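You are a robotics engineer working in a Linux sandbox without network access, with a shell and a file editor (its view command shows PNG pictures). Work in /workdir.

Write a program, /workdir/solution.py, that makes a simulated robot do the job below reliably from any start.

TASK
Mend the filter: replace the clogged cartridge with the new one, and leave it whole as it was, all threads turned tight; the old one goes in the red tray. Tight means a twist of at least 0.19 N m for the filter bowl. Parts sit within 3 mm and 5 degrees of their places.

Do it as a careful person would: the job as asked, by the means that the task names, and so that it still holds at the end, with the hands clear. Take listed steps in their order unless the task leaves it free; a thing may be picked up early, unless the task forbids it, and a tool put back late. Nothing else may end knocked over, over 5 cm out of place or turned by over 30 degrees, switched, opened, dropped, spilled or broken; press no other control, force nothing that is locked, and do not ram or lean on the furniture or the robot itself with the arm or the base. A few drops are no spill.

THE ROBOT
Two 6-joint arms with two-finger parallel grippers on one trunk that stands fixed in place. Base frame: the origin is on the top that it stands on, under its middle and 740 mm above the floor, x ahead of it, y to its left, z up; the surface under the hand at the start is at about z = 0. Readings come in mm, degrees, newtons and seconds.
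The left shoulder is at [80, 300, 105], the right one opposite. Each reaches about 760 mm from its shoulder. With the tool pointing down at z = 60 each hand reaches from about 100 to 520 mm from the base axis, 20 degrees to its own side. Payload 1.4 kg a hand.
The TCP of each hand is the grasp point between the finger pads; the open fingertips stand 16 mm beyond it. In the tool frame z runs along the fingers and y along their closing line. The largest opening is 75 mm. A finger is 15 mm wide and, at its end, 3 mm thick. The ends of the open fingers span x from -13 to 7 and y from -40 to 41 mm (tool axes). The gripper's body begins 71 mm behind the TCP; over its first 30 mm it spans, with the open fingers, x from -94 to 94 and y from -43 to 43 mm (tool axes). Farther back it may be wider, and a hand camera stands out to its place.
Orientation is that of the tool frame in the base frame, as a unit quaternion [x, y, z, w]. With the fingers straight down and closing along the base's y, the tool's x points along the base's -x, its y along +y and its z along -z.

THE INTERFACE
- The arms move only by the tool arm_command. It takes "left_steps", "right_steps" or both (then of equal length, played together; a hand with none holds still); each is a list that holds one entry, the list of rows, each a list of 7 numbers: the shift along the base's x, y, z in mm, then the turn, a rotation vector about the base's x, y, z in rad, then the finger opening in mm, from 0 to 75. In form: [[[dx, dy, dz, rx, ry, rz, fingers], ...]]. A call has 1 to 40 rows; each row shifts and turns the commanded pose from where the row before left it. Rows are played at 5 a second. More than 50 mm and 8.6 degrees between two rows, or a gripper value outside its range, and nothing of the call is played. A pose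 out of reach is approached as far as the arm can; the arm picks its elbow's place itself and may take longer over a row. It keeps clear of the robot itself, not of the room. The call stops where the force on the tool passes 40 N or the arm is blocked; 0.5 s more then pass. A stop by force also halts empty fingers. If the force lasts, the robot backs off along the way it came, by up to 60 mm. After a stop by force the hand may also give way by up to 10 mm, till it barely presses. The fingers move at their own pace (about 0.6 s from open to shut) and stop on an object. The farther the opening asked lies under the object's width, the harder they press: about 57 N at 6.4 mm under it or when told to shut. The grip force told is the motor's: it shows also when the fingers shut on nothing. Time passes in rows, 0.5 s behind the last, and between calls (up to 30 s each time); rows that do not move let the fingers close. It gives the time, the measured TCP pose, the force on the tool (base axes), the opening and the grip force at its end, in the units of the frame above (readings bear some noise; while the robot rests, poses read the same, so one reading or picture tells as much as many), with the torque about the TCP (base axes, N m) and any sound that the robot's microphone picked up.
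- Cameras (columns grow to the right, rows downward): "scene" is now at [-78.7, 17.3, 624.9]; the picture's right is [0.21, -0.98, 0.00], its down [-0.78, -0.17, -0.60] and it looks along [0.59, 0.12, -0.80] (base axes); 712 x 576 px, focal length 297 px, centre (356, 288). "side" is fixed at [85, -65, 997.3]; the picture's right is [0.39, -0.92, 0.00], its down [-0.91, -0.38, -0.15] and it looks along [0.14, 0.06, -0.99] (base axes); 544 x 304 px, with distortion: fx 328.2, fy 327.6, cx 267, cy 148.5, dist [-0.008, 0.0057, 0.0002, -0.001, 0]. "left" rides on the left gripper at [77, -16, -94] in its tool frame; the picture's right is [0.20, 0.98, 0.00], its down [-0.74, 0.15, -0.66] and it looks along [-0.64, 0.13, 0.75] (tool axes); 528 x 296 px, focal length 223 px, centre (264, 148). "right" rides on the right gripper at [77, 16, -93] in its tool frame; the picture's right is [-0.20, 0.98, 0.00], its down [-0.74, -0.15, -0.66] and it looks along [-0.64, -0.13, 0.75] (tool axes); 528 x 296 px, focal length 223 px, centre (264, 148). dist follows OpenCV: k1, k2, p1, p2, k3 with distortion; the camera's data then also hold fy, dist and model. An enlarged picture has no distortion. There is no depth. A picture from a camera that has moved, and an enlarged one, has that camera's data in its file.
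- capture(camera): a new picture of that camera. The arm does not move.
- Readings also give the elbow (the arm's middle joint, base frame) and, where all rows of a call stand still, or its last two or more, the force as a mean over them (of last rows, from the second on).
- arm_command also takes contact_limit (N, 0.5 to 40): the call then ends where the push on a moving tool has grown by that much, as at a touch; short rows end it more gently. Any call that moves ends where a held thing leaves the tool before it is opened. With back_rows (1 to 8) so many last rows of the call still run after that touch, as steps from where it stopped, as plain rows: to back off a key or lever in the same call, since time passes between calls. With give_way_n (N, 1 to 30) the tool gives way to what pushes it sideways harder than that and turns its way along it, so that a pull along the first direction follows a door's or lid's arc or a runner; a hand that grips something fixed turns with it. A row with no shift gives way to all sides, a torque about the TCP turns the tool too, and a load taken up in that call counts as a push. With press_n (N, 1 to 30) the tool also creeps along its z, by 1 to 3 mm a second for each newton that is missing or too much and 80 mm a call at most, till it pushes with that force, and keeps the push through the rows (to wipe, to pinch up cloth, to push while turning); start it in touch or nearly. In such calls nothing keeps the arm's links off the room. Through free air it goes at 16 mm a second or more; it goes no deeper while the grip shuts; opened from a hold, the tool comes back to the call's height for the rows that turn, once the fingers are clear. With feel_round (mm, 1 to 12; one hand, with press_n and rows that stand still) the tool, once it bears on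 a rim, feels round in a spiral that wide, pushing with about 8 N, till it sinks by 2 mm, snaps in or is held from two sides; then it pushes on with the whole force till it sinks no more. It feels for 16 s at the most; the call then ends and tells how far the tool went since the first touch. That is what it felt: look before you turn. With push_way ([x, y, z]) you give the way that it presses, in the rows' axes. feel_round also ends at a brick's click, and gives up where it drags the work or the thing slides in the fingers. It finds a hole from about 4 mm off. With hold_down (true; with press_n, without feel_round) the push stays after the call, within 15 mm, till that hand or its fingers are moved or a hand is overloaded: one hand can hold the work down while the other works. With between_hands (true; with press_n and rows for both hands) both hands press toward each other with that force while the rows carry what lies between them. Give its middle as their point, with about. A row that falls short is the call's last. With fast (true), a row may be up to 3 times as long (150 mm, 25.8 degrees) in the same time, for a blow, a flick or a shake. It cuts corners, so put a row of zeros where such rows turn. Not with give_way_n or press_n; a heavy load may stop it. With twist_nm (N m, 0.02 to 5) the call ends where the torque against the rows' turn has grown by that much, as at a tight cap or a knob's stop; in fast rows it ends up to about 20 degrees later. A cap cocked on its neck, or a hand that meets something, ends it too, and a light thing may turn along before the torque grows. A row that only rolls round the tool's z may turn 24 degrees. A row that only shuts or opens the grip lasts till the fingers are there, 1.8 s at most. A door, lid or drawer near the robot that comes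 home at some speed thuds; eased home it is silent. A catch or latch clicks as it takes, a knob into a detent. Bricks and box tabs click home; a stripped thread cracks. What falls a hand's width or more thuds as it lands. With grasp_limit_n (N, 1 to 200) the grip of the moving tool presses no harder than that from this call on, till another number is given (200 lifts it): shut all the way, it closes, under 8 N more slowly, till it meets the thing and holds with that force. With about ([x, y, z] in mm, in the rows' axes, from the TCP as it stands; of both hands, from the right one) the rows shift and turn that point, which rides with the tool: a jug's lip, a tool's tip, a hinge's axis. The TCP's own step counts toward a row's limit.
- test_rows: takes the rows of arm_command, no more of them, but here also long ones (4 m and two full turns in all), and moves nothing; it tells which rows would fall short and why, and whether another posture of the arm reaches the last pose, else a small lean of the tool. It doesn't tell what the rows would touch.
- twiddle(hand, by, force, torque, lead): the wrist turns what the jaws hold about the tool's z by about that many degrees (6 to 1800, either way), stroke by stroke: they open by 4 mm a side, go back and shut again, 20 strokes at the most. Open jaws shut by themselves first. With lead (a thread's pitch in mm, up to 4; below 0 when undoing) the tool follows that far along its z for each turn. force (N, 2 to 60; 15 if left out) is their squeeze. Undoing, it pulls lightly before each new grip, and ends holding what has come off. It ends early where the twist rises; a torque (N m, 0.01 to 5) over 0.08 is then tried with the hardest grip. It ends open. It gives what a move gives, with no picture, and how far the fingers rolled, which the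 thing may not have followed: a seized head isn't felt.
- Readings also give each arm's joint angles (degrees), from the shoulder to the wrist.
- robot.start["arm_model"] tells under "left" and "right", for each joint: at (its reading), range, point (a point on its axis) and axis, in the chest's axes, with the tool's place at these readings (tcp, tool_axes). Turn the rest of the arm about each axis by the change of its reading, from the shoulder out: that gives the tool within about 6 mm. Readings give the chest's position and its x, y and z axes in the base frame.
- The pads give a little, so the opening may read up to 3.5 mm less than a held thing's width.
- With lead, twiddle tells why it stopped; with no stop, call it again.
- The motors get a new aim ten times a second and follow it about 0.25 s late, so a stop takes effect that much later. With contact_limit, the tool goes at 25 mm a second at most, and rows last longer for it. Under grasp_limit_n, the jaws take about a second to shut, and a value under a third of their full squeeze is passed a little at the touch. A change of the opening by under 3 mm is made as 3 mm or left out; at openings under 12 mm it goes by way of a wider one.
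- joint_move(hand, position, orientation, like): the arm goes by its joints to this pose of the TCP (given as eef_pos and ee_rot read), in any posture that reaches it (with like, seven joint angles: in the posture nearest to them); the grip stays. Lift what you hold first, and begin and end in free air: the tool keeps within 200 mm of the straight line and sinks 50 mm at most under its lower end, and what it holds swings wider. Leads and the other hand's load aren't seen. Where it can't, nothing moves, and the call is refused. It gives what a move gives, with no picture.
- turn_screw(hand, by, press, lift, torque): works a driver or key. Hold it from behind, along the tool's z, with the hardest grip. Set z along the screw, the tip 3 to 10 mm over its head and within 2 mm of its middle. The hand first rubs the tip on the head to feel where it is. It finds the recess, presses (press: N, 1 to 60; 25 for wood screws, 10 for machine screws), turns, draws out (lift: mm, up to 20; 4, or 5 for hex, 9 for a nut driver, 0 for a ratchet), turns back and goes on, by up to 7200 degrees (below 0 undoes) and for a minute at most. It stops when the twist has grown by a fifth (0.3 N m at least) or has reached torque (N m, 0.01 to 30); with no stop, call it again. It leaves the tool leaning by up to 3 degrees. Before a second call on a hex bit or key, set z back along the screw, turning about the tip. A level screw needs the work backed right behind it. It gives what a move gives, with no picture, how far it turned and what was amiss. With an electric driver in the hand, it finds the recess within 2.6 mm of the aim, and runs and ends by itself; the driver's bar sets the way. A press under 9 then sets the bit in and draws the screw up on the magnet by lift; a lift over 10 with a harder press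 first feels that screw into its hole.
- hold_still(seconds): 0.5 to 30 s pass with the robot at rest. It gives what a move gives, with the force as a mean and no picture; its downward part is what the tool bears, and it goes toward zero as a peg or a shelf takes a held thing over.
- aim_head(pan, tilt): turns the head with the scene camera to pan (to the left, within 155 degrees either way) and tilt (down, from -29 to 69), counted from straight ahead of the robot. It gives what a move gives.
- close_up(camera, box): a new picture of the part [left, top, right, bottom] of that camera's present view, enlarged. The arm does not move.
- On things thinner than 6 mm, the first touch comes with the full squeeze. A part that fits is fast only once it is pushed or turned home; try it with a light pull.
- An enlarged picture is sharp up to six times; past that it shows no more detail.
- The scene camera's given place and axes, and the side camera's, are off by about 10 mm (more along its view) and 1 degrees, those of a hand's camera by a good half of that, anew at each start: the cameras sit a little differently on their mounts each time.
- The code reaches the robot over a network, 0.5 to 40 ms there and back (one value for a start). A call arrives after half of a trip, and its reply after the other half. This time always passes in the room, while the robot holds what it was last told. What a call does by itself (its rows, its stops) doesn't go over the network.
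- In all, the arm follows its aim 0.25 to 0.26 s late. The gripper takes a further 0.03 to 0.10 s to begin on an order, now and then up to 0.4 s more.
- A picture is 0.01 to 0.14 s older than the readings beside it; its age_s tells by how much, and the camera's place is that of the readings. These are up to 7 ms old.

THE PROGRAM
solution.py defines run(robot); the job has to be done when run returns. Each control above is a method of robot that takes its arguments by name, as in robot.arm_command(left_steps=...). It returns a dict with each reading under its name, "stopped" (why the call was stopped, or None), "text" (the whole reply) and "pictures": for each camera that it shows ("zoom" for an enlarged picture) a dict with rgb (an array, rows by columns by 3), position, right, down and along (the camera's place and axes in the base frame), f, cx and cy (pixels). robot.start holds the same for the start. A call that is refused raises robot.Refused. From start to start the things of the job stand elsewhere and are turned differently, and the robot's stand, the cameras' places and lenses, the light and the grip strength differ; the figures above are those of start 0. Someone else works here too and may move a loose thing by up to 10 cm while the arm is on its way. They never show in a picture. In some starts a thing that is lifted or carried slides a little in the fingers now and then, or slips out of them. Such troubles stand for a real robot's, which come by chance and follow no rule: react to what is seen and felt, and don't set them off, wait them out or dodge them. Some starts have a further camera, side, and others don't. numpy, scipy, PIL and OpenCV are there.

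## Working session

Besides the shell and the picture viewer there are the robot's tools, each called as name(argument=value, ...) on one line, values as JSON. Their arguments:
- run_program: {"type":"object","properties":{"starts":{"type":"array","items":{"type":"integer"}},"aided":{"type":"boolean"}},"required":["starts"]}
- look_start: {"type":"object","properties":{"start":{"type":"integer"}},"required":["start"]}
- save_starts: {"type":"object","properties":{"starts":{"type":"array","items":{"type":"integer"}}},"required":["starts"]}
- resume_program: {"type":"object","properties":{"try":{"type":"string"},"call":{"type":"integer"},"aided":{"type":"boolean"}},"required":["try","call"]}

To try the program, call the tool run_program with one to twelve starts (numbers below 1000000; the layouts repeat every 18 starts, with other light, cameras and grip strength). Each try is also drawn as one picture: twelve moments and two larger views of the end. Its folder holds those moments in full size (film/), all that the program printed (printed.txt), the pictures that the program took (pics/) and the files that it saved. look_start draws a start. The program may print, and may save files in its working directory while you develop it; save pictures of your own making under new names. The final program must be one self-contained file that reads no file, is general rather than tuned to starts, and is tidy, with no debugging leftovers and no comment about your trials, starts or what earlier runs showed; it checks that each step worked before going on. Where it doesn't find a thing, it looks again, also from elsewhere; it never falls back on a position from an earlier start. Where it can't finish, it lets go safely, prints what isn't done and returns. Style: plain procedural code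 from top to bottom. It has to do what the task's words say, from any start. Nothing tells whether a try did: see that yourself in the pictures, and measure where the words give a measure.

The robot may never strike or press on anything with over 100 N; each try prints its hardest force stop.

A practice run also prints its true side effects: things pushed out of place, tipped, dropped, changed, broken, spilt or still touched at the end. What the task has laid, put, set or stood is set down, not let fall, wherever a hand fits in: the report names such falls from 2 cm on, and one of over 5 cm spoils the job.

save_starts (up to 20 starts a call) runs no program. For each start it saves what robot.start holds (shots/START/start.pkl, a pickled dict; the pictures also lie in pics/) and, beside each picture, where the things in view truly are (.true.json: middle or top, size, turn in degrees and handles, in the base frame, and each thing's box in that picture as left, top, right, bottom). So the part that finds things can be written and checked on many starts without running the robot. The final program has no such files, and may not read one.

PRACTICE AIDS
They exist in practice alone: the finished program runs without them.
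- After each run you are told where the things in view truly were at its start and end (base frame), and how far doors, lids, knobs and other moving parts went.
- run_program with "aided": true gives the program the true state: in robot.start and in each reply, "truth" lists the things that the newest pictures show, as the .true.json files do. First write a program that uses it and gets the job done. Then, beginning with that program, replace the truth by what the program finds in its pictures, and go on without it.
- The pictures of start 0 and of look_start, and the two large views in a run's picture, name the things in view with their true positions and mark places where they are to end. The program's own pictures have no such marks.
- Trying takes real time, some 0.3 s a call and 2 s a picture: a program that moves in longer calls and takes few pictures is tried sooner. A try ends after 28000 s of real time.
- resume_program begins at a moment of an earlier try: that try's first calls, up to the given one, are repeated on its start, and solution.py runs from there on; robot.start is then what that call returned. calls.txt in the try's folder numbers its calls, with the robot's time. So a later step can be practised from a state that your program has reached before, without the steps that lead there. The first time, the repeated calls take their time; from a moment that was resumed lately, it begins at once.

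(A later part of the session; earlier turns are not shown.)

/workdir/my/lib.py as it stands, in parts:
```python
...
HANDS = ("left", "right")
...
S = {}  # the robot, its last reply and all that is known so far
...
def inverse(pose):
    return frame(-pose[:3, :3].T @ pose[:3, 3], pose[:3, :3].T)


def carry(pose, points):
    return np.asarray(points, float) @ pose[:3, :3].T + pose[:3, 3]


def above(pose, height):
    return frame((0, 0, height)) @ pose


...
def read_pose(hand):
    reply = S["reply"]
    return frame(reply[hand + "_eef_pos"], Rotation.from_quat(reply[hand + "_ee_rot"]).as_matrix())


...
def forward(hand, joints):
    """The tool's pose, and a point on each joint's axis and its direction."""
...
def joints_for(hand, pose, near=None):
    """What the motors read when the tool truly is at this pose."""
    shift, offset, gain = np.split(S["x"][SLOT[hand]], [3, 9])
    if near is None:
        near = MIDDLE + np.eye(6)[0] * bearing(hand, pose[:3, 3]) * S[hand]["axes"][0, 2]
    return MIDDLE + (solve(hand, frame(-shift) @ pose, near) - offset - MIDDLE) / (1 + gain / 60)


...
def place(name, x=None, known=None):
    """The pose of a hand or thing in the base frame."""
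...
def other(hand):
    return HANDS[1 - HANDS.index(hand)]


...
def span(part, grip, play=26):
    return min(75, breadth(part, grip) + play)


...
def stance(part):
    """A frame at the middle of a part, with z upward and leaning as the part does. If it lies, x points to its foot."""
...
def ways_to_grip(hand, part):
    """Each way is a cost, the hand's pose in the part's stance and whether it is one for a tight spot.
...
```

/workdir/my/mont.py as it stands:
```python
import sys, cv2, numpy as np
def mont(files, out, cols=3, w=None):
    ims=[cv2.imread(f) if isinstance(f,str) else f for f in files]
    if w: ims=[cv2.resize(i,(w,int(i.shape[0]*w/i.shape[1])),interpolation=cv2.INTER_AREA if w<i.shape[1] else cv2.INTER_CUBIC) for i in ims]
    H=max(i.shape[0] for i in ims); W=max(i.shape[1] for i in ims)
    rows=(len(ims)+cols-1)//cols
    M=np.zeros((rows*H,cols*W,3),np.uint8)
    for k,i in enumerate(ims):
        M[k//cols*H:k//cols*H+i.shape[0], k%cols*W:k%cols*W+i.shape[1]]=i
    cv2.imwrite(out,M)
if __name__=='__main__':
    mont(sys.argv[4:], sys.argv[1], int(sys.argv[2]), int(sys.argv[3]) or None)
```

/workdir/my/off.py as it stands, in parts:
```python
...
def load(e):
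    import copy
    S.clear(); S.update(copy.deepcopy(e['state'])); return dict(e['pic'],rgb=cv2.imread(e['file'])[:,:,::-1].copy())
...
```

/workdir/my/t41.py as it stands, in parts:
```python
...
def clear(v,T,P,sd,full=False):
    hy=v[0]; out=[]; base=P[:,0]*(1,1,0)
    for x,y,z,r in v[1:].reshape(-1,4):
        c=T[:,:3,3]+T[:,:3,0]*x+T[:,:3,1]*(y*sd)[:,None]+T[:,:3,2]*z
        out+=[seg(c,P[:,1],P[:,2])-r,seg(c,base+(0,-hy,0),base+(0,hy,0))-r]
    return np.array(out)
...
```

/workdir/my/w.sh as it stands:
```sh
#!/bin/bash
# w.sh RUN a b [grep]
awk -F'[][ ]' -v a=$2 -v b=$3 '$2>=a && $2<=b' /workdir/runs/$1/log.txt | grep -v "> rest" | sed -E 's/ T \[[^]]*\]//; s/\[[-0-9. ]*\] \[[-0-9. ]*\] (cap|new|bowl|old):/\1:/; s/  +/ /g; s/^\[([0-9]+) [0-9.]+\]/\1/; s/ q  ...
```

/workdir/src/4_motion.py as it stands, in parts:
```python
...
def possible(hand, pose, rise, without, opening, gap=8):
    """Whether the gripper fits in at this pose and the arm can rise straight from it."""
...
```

View /workdir/runs/045_start319/film.png

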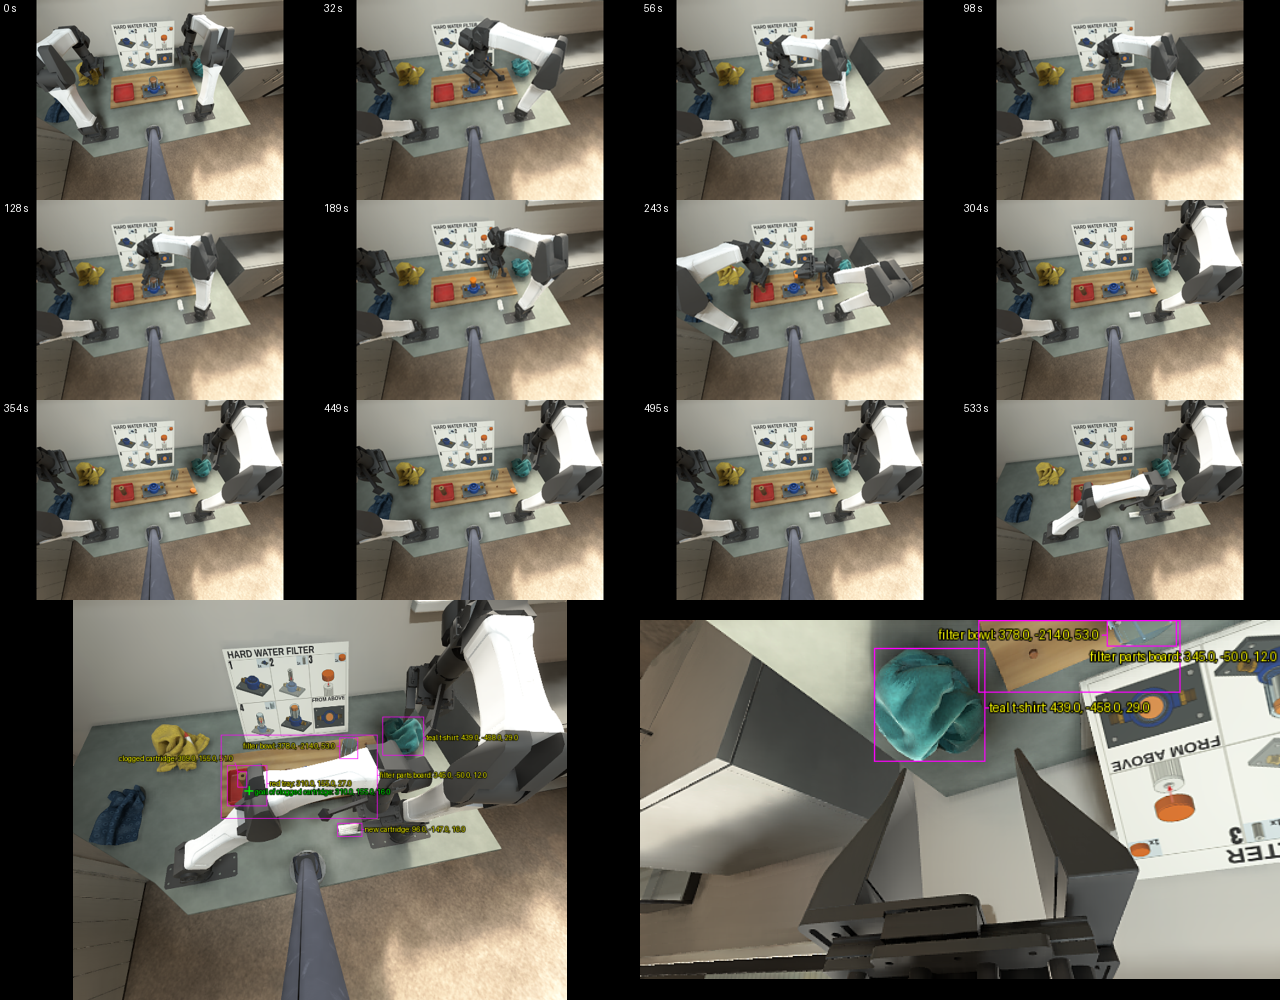

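```bash
cd /workdir; cd my; ./w.sh 045_start319 186 226 . 190; cd ..; cat my/off.py | head -40; sed -n 205,226p runs/045_start319/calls.txt | cut -c1-200
```

```text
186 set_fingers(1) right at [ 232. -323.3 31.1] off [-2.4 0.2 -1.4] [-0.2 0.6 -0.1] F [-0.9, 0.6, 0.5] w 65.9 0.1
188 observe 188 right ['head', 'board'] share 0.89 [ 0.2 -0.1 -0.4] [ 0.1 -0.1 0.2]
189 observe 189 right ['cap'] share 0.84 cap: est [ -58.6 -268.6 19.9] tilt 0.2 ERR [-0.6 0.4 -0.1] true tilt 0
189 > fit_part new 56
189 > stand_up new
189 > pick new 50
190 set_fingers(1) right at [ 232.7 -323. 60.7] off [-1.8 0.4 -0.7] [-0.1 0.1 -0.1] F [-0.6, 1.8, -0.6] w 57.9 0.0
192 observe 192 right ['head', 'board'] share 1.00 [-0.3 -2.6 0.2] [-0.2 0.1 -0.1]
193 observe 193 right ['new'] share 0.04 new: est [-151.6 -150.8 15.9] tilt 89.6 ERR [ 53.4 -53.8 -0.1] true tilt 90
193 observe 193 right ['new'] share 0.04 new: est [-156.8 -146.9 28.2] tilt 90.1 ERR [ 48.2 -49.9 12.2] true tilt 90
193 observe 193 right ['new'] share 0.07 new: est [-159.1 -145.2 33.8] tilt 77.8 ERR [ 45.9 -48.2 17.8] true tilt 90
193 observe 193 right ['new'] share 0.04 new: est [-159.1 -145.2 33.8] tilt 100.4 ERR [ 45.9 -48.2 17.8] true tilt 90
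193 observe 193 right ['new'] share 0.13 new: est [-162.7 -142.6 42.2] tilt 57.8 ERR [ 42.3 -45.6 26.2] true tilt 90
193 observe 193 right ['new'] share 0.03 new: est [-162.7 -142.6 42.2] tilt 112.1 ERR [ 42.3 -45.6 26.2] true tilt 90
193 TROUBLE the new cartridge is not where it was
193 > take_stock
196 observe 196 scene ['head', 'board'] share 1.00 [-0.3 0.8 -0.2] [-0. -0. -0.1]
196 > search tray
196 > find_tray scene
197 observe 197 scene ['tray'] share 1.00 [-0. -0. 0.] [ 0. -0. 0.]
198 observe 198 scene ['bowl'] share 0.75 bowl: est [ 76. -164.1 52.2] tilt 0.4 ERR [-1. -0.1 -0.8] true tilt 0
199 observe 199 scene ['cap'] share 0.98 cap: est [ -58.2 -269.1 19.9] tilt 0.3 ERR [-0.2 -0.1 -0.1] true tilt 0
200 observe 200 scene ['cap'] share 0.57 cap: est [ -58.2 -269.1 19.9] tilt 179.7 ERR [-0.2 -0.1 -0.1] true tilt 0
201 observe 201 scene ['cap'] share 0.99 cap: est [ -58.2 -269.1 19.9] tilt 0.4 ERR [-0.2 -0.1 -0.1] true tilt 0
202 observe 202 scene ['old'] share 0.99 old: est [ 6.3 205.1 51.4] tilt 179.9 ERR [-1.7 0.1 0.4] true tilt 180
203 observe 203 scene ['new'] share 0.00 new: est [-856.2 -0.7 36.2] tilt 0.1 ERR [-651.2 96.3 20.2] true tilt 90
203 > search new
204 observe 204 scene ['new'] share 0.11 new: est [ 0.1 -0. 91. ] tilt 0.1 ERR [205.1 97. 75. ] true tilt 90
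204 observe 204 scene ['new'] share 0.10 new: est [ 0.1 -0. 95.5] tilt 0.1 ERR [205.1 97. 79.5] true tilt 90
204 observe 204 scene ['new'] share 0.10 new: est [ 0.1 -0. 100. ] tilt 0.1 ERR [205.1 97. 84. ] true tilt 90
206 observe 206 scene ['new'] share 0.09 new: est [-206.1 -120. 35.2] tilt 0.0 ERR [ -1.1 -23. 19.2] true tilt 90
206 observe 206 scene ['new'] share 0.94 new: est [-206.7 -97.3 16.1] tilt 90.2 ERR [-1.7 -0.3 0.1] true tilt 90
206 observe 206 scene ['new'] share 0.34 new: est [-211.2 -95. 36.3] tilt 45.0 ERR [-6.2 2. 20.3] true tilt 90
206 observe 206 scene ['new'] share 0.94 new: est [-206.7 -97.3 16.1] tilt 90.2 ERR [-1.7 -0.3 0.1] true tilt 90
206 > remove_bowl
206 > fit_part new 56
206 > stand_up new
206 > pick new 50
207 set_fingers(1) left at [283.9 357.6 238. ] off [-0.1 0. 0.1] [-0. -0. 0.1] F [0.7, -0.4, 0.1] w 57.9 0.1
209 observe 209 left ['head', 'board'] share 0.92 [7.2 0.4 0. ] [ 0.2 -0. 0.6]
210 observe 210 left ['new'] share 0.95 new: est [-206.4 -96.7 15.9] tilt 90.7 ERR [-1.4 0.3 -0.1] true tilt 90
211 TEXT ['left hand out of reach, approached as far as the arm can: row 2 (row 2: the arm would meet the other arm; short by 5.0 mm and 0.0 degrees)']
211 TROUBLE out of reach
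211 > take_stock
214 observe 214 scene ['head', 'board'] share 1.00 [ 0. 0. -0.1] [ 0. -0. -0.]
214 > search tray
214 > find_tray scene
215 observe 215 scene ['tray'] share 1.00 [-0. -0. 0.] [ 0. -0. 0.]
216 observe 216 scene ['bowl'] share 0.78 bowl: est [ 76.2 -164.3 52. ] tilt 0.7 ERR [-0.8 -0.3 -1. ] true tilt 0
217 observe 217 scene ['cap'] share 0.99 cap: est [ -58.1 -269.2 19.9] tilt 0.4 ERR [-0.1 -0.2 -0.1] true tilt 0
218 observe 218 scene ['cap'] share 0.57 cap: est [ -58.1 -269.2 19.9] tilt 179.6 ERR [-0.1 -0.2 -0.1] true tilt 0
219 observe 219 scene ['cap'] share 0.99 cap: est [ -58.1 -269.2 19.8] tilt 0.5 ERR [-0.1 -0.2 -0.2] true tilt 0
220 observe 220 scene ['old'] share 0.99 old: est [ 6.3 205.1 51.5] tilt 179.9 ERR [-1.7 0.1 0.5] true tilt 180
221 observe 221 scene ['new'] share 0.95 new: est [-206.6 -97.3 15.8] tilt 90.4 ERR [-1.6 -0.3 -0.2] true tilt 90
221 > remove_bowl
221 > fit_part new 56
221 > stand_up new
221 > pick new 50
222 set_fingers(1) left at [281.2 355.6 242.8] off [-1. -4. 2.9] [ 0.6 -0.3 -0.8] F [-0.2, -0.7, 1.1] w 57.9 0.1
223 TEXT ['left hand out of reach, approached as far as the arm can: row 24 (row 24: the arm would meet the other arm; short by 6.0 mm and 1.0 degrees)']
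223 TROUBLE out of reach
223 > take_stock
226 observe 226 scene ['head', 'board'] share 1.00 [-0. -0.1 -0.1] [ 0. -0. -0.]
226 > search tray
226 > find_tray scene
import sys,pickle,glob,json,time,os
sys.path.insert(0,'/workdir/my')
exec(open('/workdir/my/lib.py').read())
from mont import mont
np.set_printoptions(precision=1,suppress=True,linewidth=200)
def draw(pic,names,scale=1.5,gap=2,im=None):
    if im is None: im=cv2.resize(np.ascontiguousarray(pic['rgb'][:,:,::-1]),None,fx=scale,fy=scale,interpolation=cv2.INTER_CUBIC)
    line=outline(pic,names,gap)
    if line:
        off,tr=edge_offsets(pic,line,2)
        for p,o,t in zip(line['pixel'],off,tr):
            cv2.circle(im,tuple(int(v) for v in ((p+.5)*scale-.5)*8),8,(0,255,0) if t>.3 and abs(o)<1.3 else (255,0,255),-1,cv2.LINE_AA,3)
    return im
def pics(d):
    out=pickle.load(open(d+'/dev.pkl','rb'))['pics']; files=sorted(glob.glob(d+'/pics/*.png'))
    files=[f for f in files if not os.path.basename(f).startswith('000_')]
    files.sort(key=lambda f:int(os.path.basename(f).split('_')[0]))
    for e,f in zip(out,files[-len(out):]): e['file']=f; e['dir']=d
    return out
def load(e):
    import copy
    S.clear(); S.update(copy.deepcopy(e['state'])); return dict(e['pic'],rgb=cv2.imread(e['file'])[:,:,::-1].copy())
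def est_rel(part):
    T=place(part); H=place('head'); yaw=np.degrees(np.arctan2(H[1,0],H[0,0]))
    return turn(UP,-yaw)@(carry(T,(0,0,SIZE[part][1]/2))-H[:3,3]),np.degrees(np.arccos(np.clip(T[2,2],-1,1)))
205 274.8 s close_up
206 275.6 s close_up
207 276.9 s arm_command
208 282.3 s arm_command
209 282.3 s capture
210 282.4 s close_up
211 283.4 s arm_command
212 284.5 s arm_command
213 289.9 s arm_command
214 289.9 s close_up
215 290.1 s capture
216 290.2 s close_up
217 290.5 s close_up
218 290.6 s close_up
219 290.7 s close_up
220 290.8 s close_up
221 290.9 s close_up
222 292.0 s arm_command
223 297.5 s arm_command
224 298.5 s arm_command
225 303.9 s arm_command
226 303.9 s close_up
```

```bash
cd /workdir; cat > my/a1.py <<'E'
from off import *
import copy
D=pickle.load(open('runs/045_start319/dev.pkl','rb')); st=D['states']
def gaps(hand,joints,oh):
    pose,_,_=forward(hand,joints); _,points,_=forward(oh,S[oh]['joints']); foot=points[0]*(1,1,0)
    balls=carry(pose,[(82,-18*np.sign(S[hand]['points'][0,1]),-118),(-54,0,-49),(0,0,-100),(0,0,0)])
    return [np.linalg.norm(b[:,None]-balls,axis=2).min(axis=0).round() for b in (np.linspace(points[1],points[2],25),np.linspace(foot,points[1],10),np.linspace(foot-(0,112,0),foot+(0,112,0),20))]
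for k in st:
    if k[1]=='take_stock' and 200<k[0]<310:
        S.clear(); S.update(copy.deepcopy(st[k])); P=read_pose('left')
        print(k,P[:3,3],P[:3,0].round(2)*100,S['left']['joints'],*gaps('left',S['left']['joints'],'right'))
print(S['right']['joints'],forward('right',S['right']['joints'])[1])
S.clear(); S.update(copy.deepcopy(st[221,'fit_part']))
part='new'; print(place('new'))
for hand in HANDS:
    n=0
    for cost,way,tight in sorted(ways_to_grip(hand,part),key=lambda e:e[0]):
        pose=stance(part)@way; grip=inverse(pose)@place(part); op=span(part,grip,14 if tight else 26)
        if possible(hand,pose,55,['new'],op,-3 if tight else 8):
            n+=1
            if n<12 or n%12==0: print(hand,cost,pose[:3,3],(pose[:3,0]*100).round(),[gaps(hand,joints_for(hand,above(pose,h)),other(hand))[i] for h in (0,) for i in (0,1,2)])
    print(hand,n)
E
PYTHONPATH=my python3 my/a1.py
```

```text
Traceback (most recent call last):
  File "/workdir/my/a1.py", line 1, in <module>
    from off import *
  File "/workdir/my/off.py", line 3, in <module>
    exec(open('/workdir/my/lib.py').read())
    ~~~~^^^^^^^^^^^^^^^^^^^^^^^^^^^^^^^^^^^
  File "<string>", line 9, in <module>
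ModuleNotFoundError: No module named 'cv2'
```

```bash
cd /workdir; python3 my/a1.py
```

```text
(211, 'take_stock') [  97.7 -166.5   67.4] [  7.  99. -14.] [85.7 52.3 41.1 78.4 88.8 -8.2] [234.  93. 153. 144.] [247.  95. 165. 139.] [212. 128. 174.  80.]
(223, 'take_stock') [  95.9 -168.    76.7] [  7.  98. -16.] [85.9 51.5 40.4 78.8 88.7 -8.3] [234.  92. 153. 140.] [249.  97. 169. 137.] [218. 138. 183.  87.]
(238, 'take_stock') [  96.6 -165.    67.5] [  8.  99. -14.] [86.  51.6 42.4 77.9 89.2 -8.4] [235.  94. 154. 145.] [248.  96. 166. 140.] [213. 128. 175.  80.]
(258, 'take_stock') [  95.4 -166.1   62.2] [  8.  98. -15.] [86.1 50.7 45.2 75.4 88.9 -8.6] [236.  93. 153. 146.] [246.  94. 164. 139.] [208. 123. 169.  75.]
(274, 'take_stock') [  94.3 -166.9   67.9] [  8.  98. -16.] [86.1 50.6 44.1 76.2 88.5 -8.4] [235.  92. 153. 143.] [248.  95. 166. 138.] [212. 129. 174.  79.]
(286, 'take_stock') [  96.1 -168.4   75.4] [  7.  98. -16.] [85.9 51.7 40.3 78.7 88.8 -8.2] [234.  92. 152. 140.] [248.  96. 168. 137.] [217. 136. 182.  86.]
(302, 'take_stock') [  95.7 -165.    61.7] [  8.  99. -15.] [86.  50.8 45.1 75.7 88.7 -8.7] [236.  94. 154. 147.] [247.  95. 165. 140.] [208. 122. 169.  75.]
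[-13.2 -15.6  90.6  78.   91.6  -1.9] [[  60.1 -299.9   64. ]
 [  79.6 -304.4  104.9]
 [  10.4 -288.1  359.1]
 [ 225.6 -338.8  480.7]
 [ 292.5 -354.6  432.8]
 [ 273.7 -351.1  383.4]]
[[  -0.    -1.     0.1   86.1]
 [  -0.     0.1    1.  -182.5]
 [  -1.     0.    -0.    16.1]
 [   0.     0.     0.     1. ]]
left 7 [  87.6 -162.4   24.9] [  7.  99. -13.] [array([234.,  92., 151., 156.]), array([237.,  90., 153., 135.]), array([180.,  90., 136.,  48.])]
left 13 [  87.7 -161.5   24.7] [  7.  97. -23.] [array([245.,  98., 161., 156.]), array([247.,  97., 163., 135.]), array([179.,  94., 137.,  47.])]
left 19 [  85.7 -162.3   24.7] [ 10.  99. -13.] [array([235.,  93., 150., 156.]), array([239.,  89., 153., 135.]), array([175.,  85., 131.,  46.])]
left 19 [  87.7 -160.6   24.4] [  7.  94. -33.] [array([255., 104., 172., 157.]), array([256., 103., 173., 136.]), array([178.,  97., 138.,  47.])]
left 22 [  89.9 -130.5   24.6] [  7.  99. -13.] [array([266., 124., 182., 185.]), array([269., 121., 184., 166.]), array([201.,  90., 147.,  67.])]
left 25 [  89.5 -161.6   24.5] [  2.  97. -23.] [array([246., 100., 164., 157.]), array([247.,  99., 165., 136.]), array([183.,  98., 142.,  49.])]
left 25 [  87.8 -159.7   24.1] [  6.  90. -43.] [array([264., 112., 182., 158.]), array([264., 111., 183., 136.]), array([177., 100., 138.,  47.])]
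left 28 [  89.9 -129.6   24.5] [  7.  97. -23.] [array([277., 130., 193., 185.]), array([279., 128., 195., 167.]), array([203.,  94., 150.,  67.])]
left 31 [  89.5 -160.7   24.2] [ -0.  95. -32.] [array([256., 106., 175., 157.]), array([256., 106., 175., 136.]), array([182., 102., 142.,  49.])]
left 31 [  87.8 -158.9   23.6] [  6.  85. -52.] [array([272., 119., 192., 158.]), array([270., 119., 192., 137.]), array([176., 102., 139.,  48.])]
left 34 [  91.7 -130.6   24.4] [  5.  99. -13.] [array([267., 125., 185., 185.]), array([269., 123., 186., 167.]), array([206.,  94., 151.,  68.])]
left 34 [  90.  -128.7   24.2] [  7.  94. -33.] [array([287., 136., 204., 186.]), array([288., 135., 205., 167.]), array([204.,  99., 153.,  68.])]
left 58 [  91.7 -127.1   23.2] [ -5.  86. -51.] [array([304., 153., 226., 188.]), array([303., 153., 226., 169.]), array([208., 112., 162.,  69.])]
left 81 [  85.5 -159.6   26.5] [ 13.  94. -32.] [array([257., 106., 172., 157.]), array([258., 104., 175., 136.]), array([176.,  94., 135.,  47.])]
left 91 [  88.8 -147.6   24.8] [100.  -7.  -2.] [array([194., 163., 152., 169.]), array([195., 158., 155., 149.]), array([192.,  89., 137.,  54.])]
left 102 [  94.5 -129.3   25.9] [ -2.  98. -21.] [array([281., 135., 201., 186.]), array([282., 134., 201., 169.]), array([212., 105., 160.,  71.])]
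left 112 [  88.8 -145.5   24.6] [  7.  97. -23.] [array([261., 114., 177., 171.]), array([263., 112., 179., 151.]), array([191.,  94., 143.,  56.])]
left 127 [  87.3 -147.4   27.2] [-99.   7. -12.] [array([158., 162., 154., 169.]), array([171., 161., 157., 151.]), array([155., 121., 137.,  56.])]
left 148 [  90.5 -142.3   22.8] [ -7.  80. -59.] [array([295., 145., 219., 174.]), array([292., 145., 219., 154.]), array([192., 111., 153.,  58.])]
left 180 [  91.2 -144.    26.4] [ -0.  95. -32.] [array([273., 123., 191., 172.]), array([273., 122., 192., 153.]), array([196., 104., 151.,  59.])]
left 204 [  93.1 -141.9   24.8] [-15.  87. -48.] [array([291., 142., 214., 174.]), array([289., 142., 214., 155.]), array([198., 114., 158.,  61.])]
left 120
right 19 [  91.6 -132.8   24.5] [-10. -99. -11.] [array([518., 376., 436., 427.]), array([521., 374., 437., 417.]), array([425., 274., 346., 306.])]
right 63 [  92.2 -132.    27. ] [  -8. -100.   -1.] [array([505., 369., 425., 426.]), array([510., 368., 427., 416.]), array([418., 267., 337., 305.])]
right 69 [  92.1 -133.1   26.9] [-10. -99. -11.] [array([518., 376., 436., 427.]), array([521., 375., 438., 417.]), array([426., 275., 348., 306.])]
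right 75 [  94.4 -132.1   26.2] [  -8. -100.   -1.] [array([511., 373., 430., 428.]), array([513., 371., 431., 418.]), array([421., 270., 341., 307.])]
right 81 [  94.3 -133.3   26.2] [-12. -99. -10.] [array([523., 380., 442., 429.]), array([525., 378., 442., 419.]), array([430., 278., 351., 308.])]
right 189 [  93.3 -148.1   26.3] [  -8. -100.   -1.] [array([527., 389., 446., 444.]), array([529., 387., 447., 434.]), array([436., 285., 355., 323.])]
right 6
```

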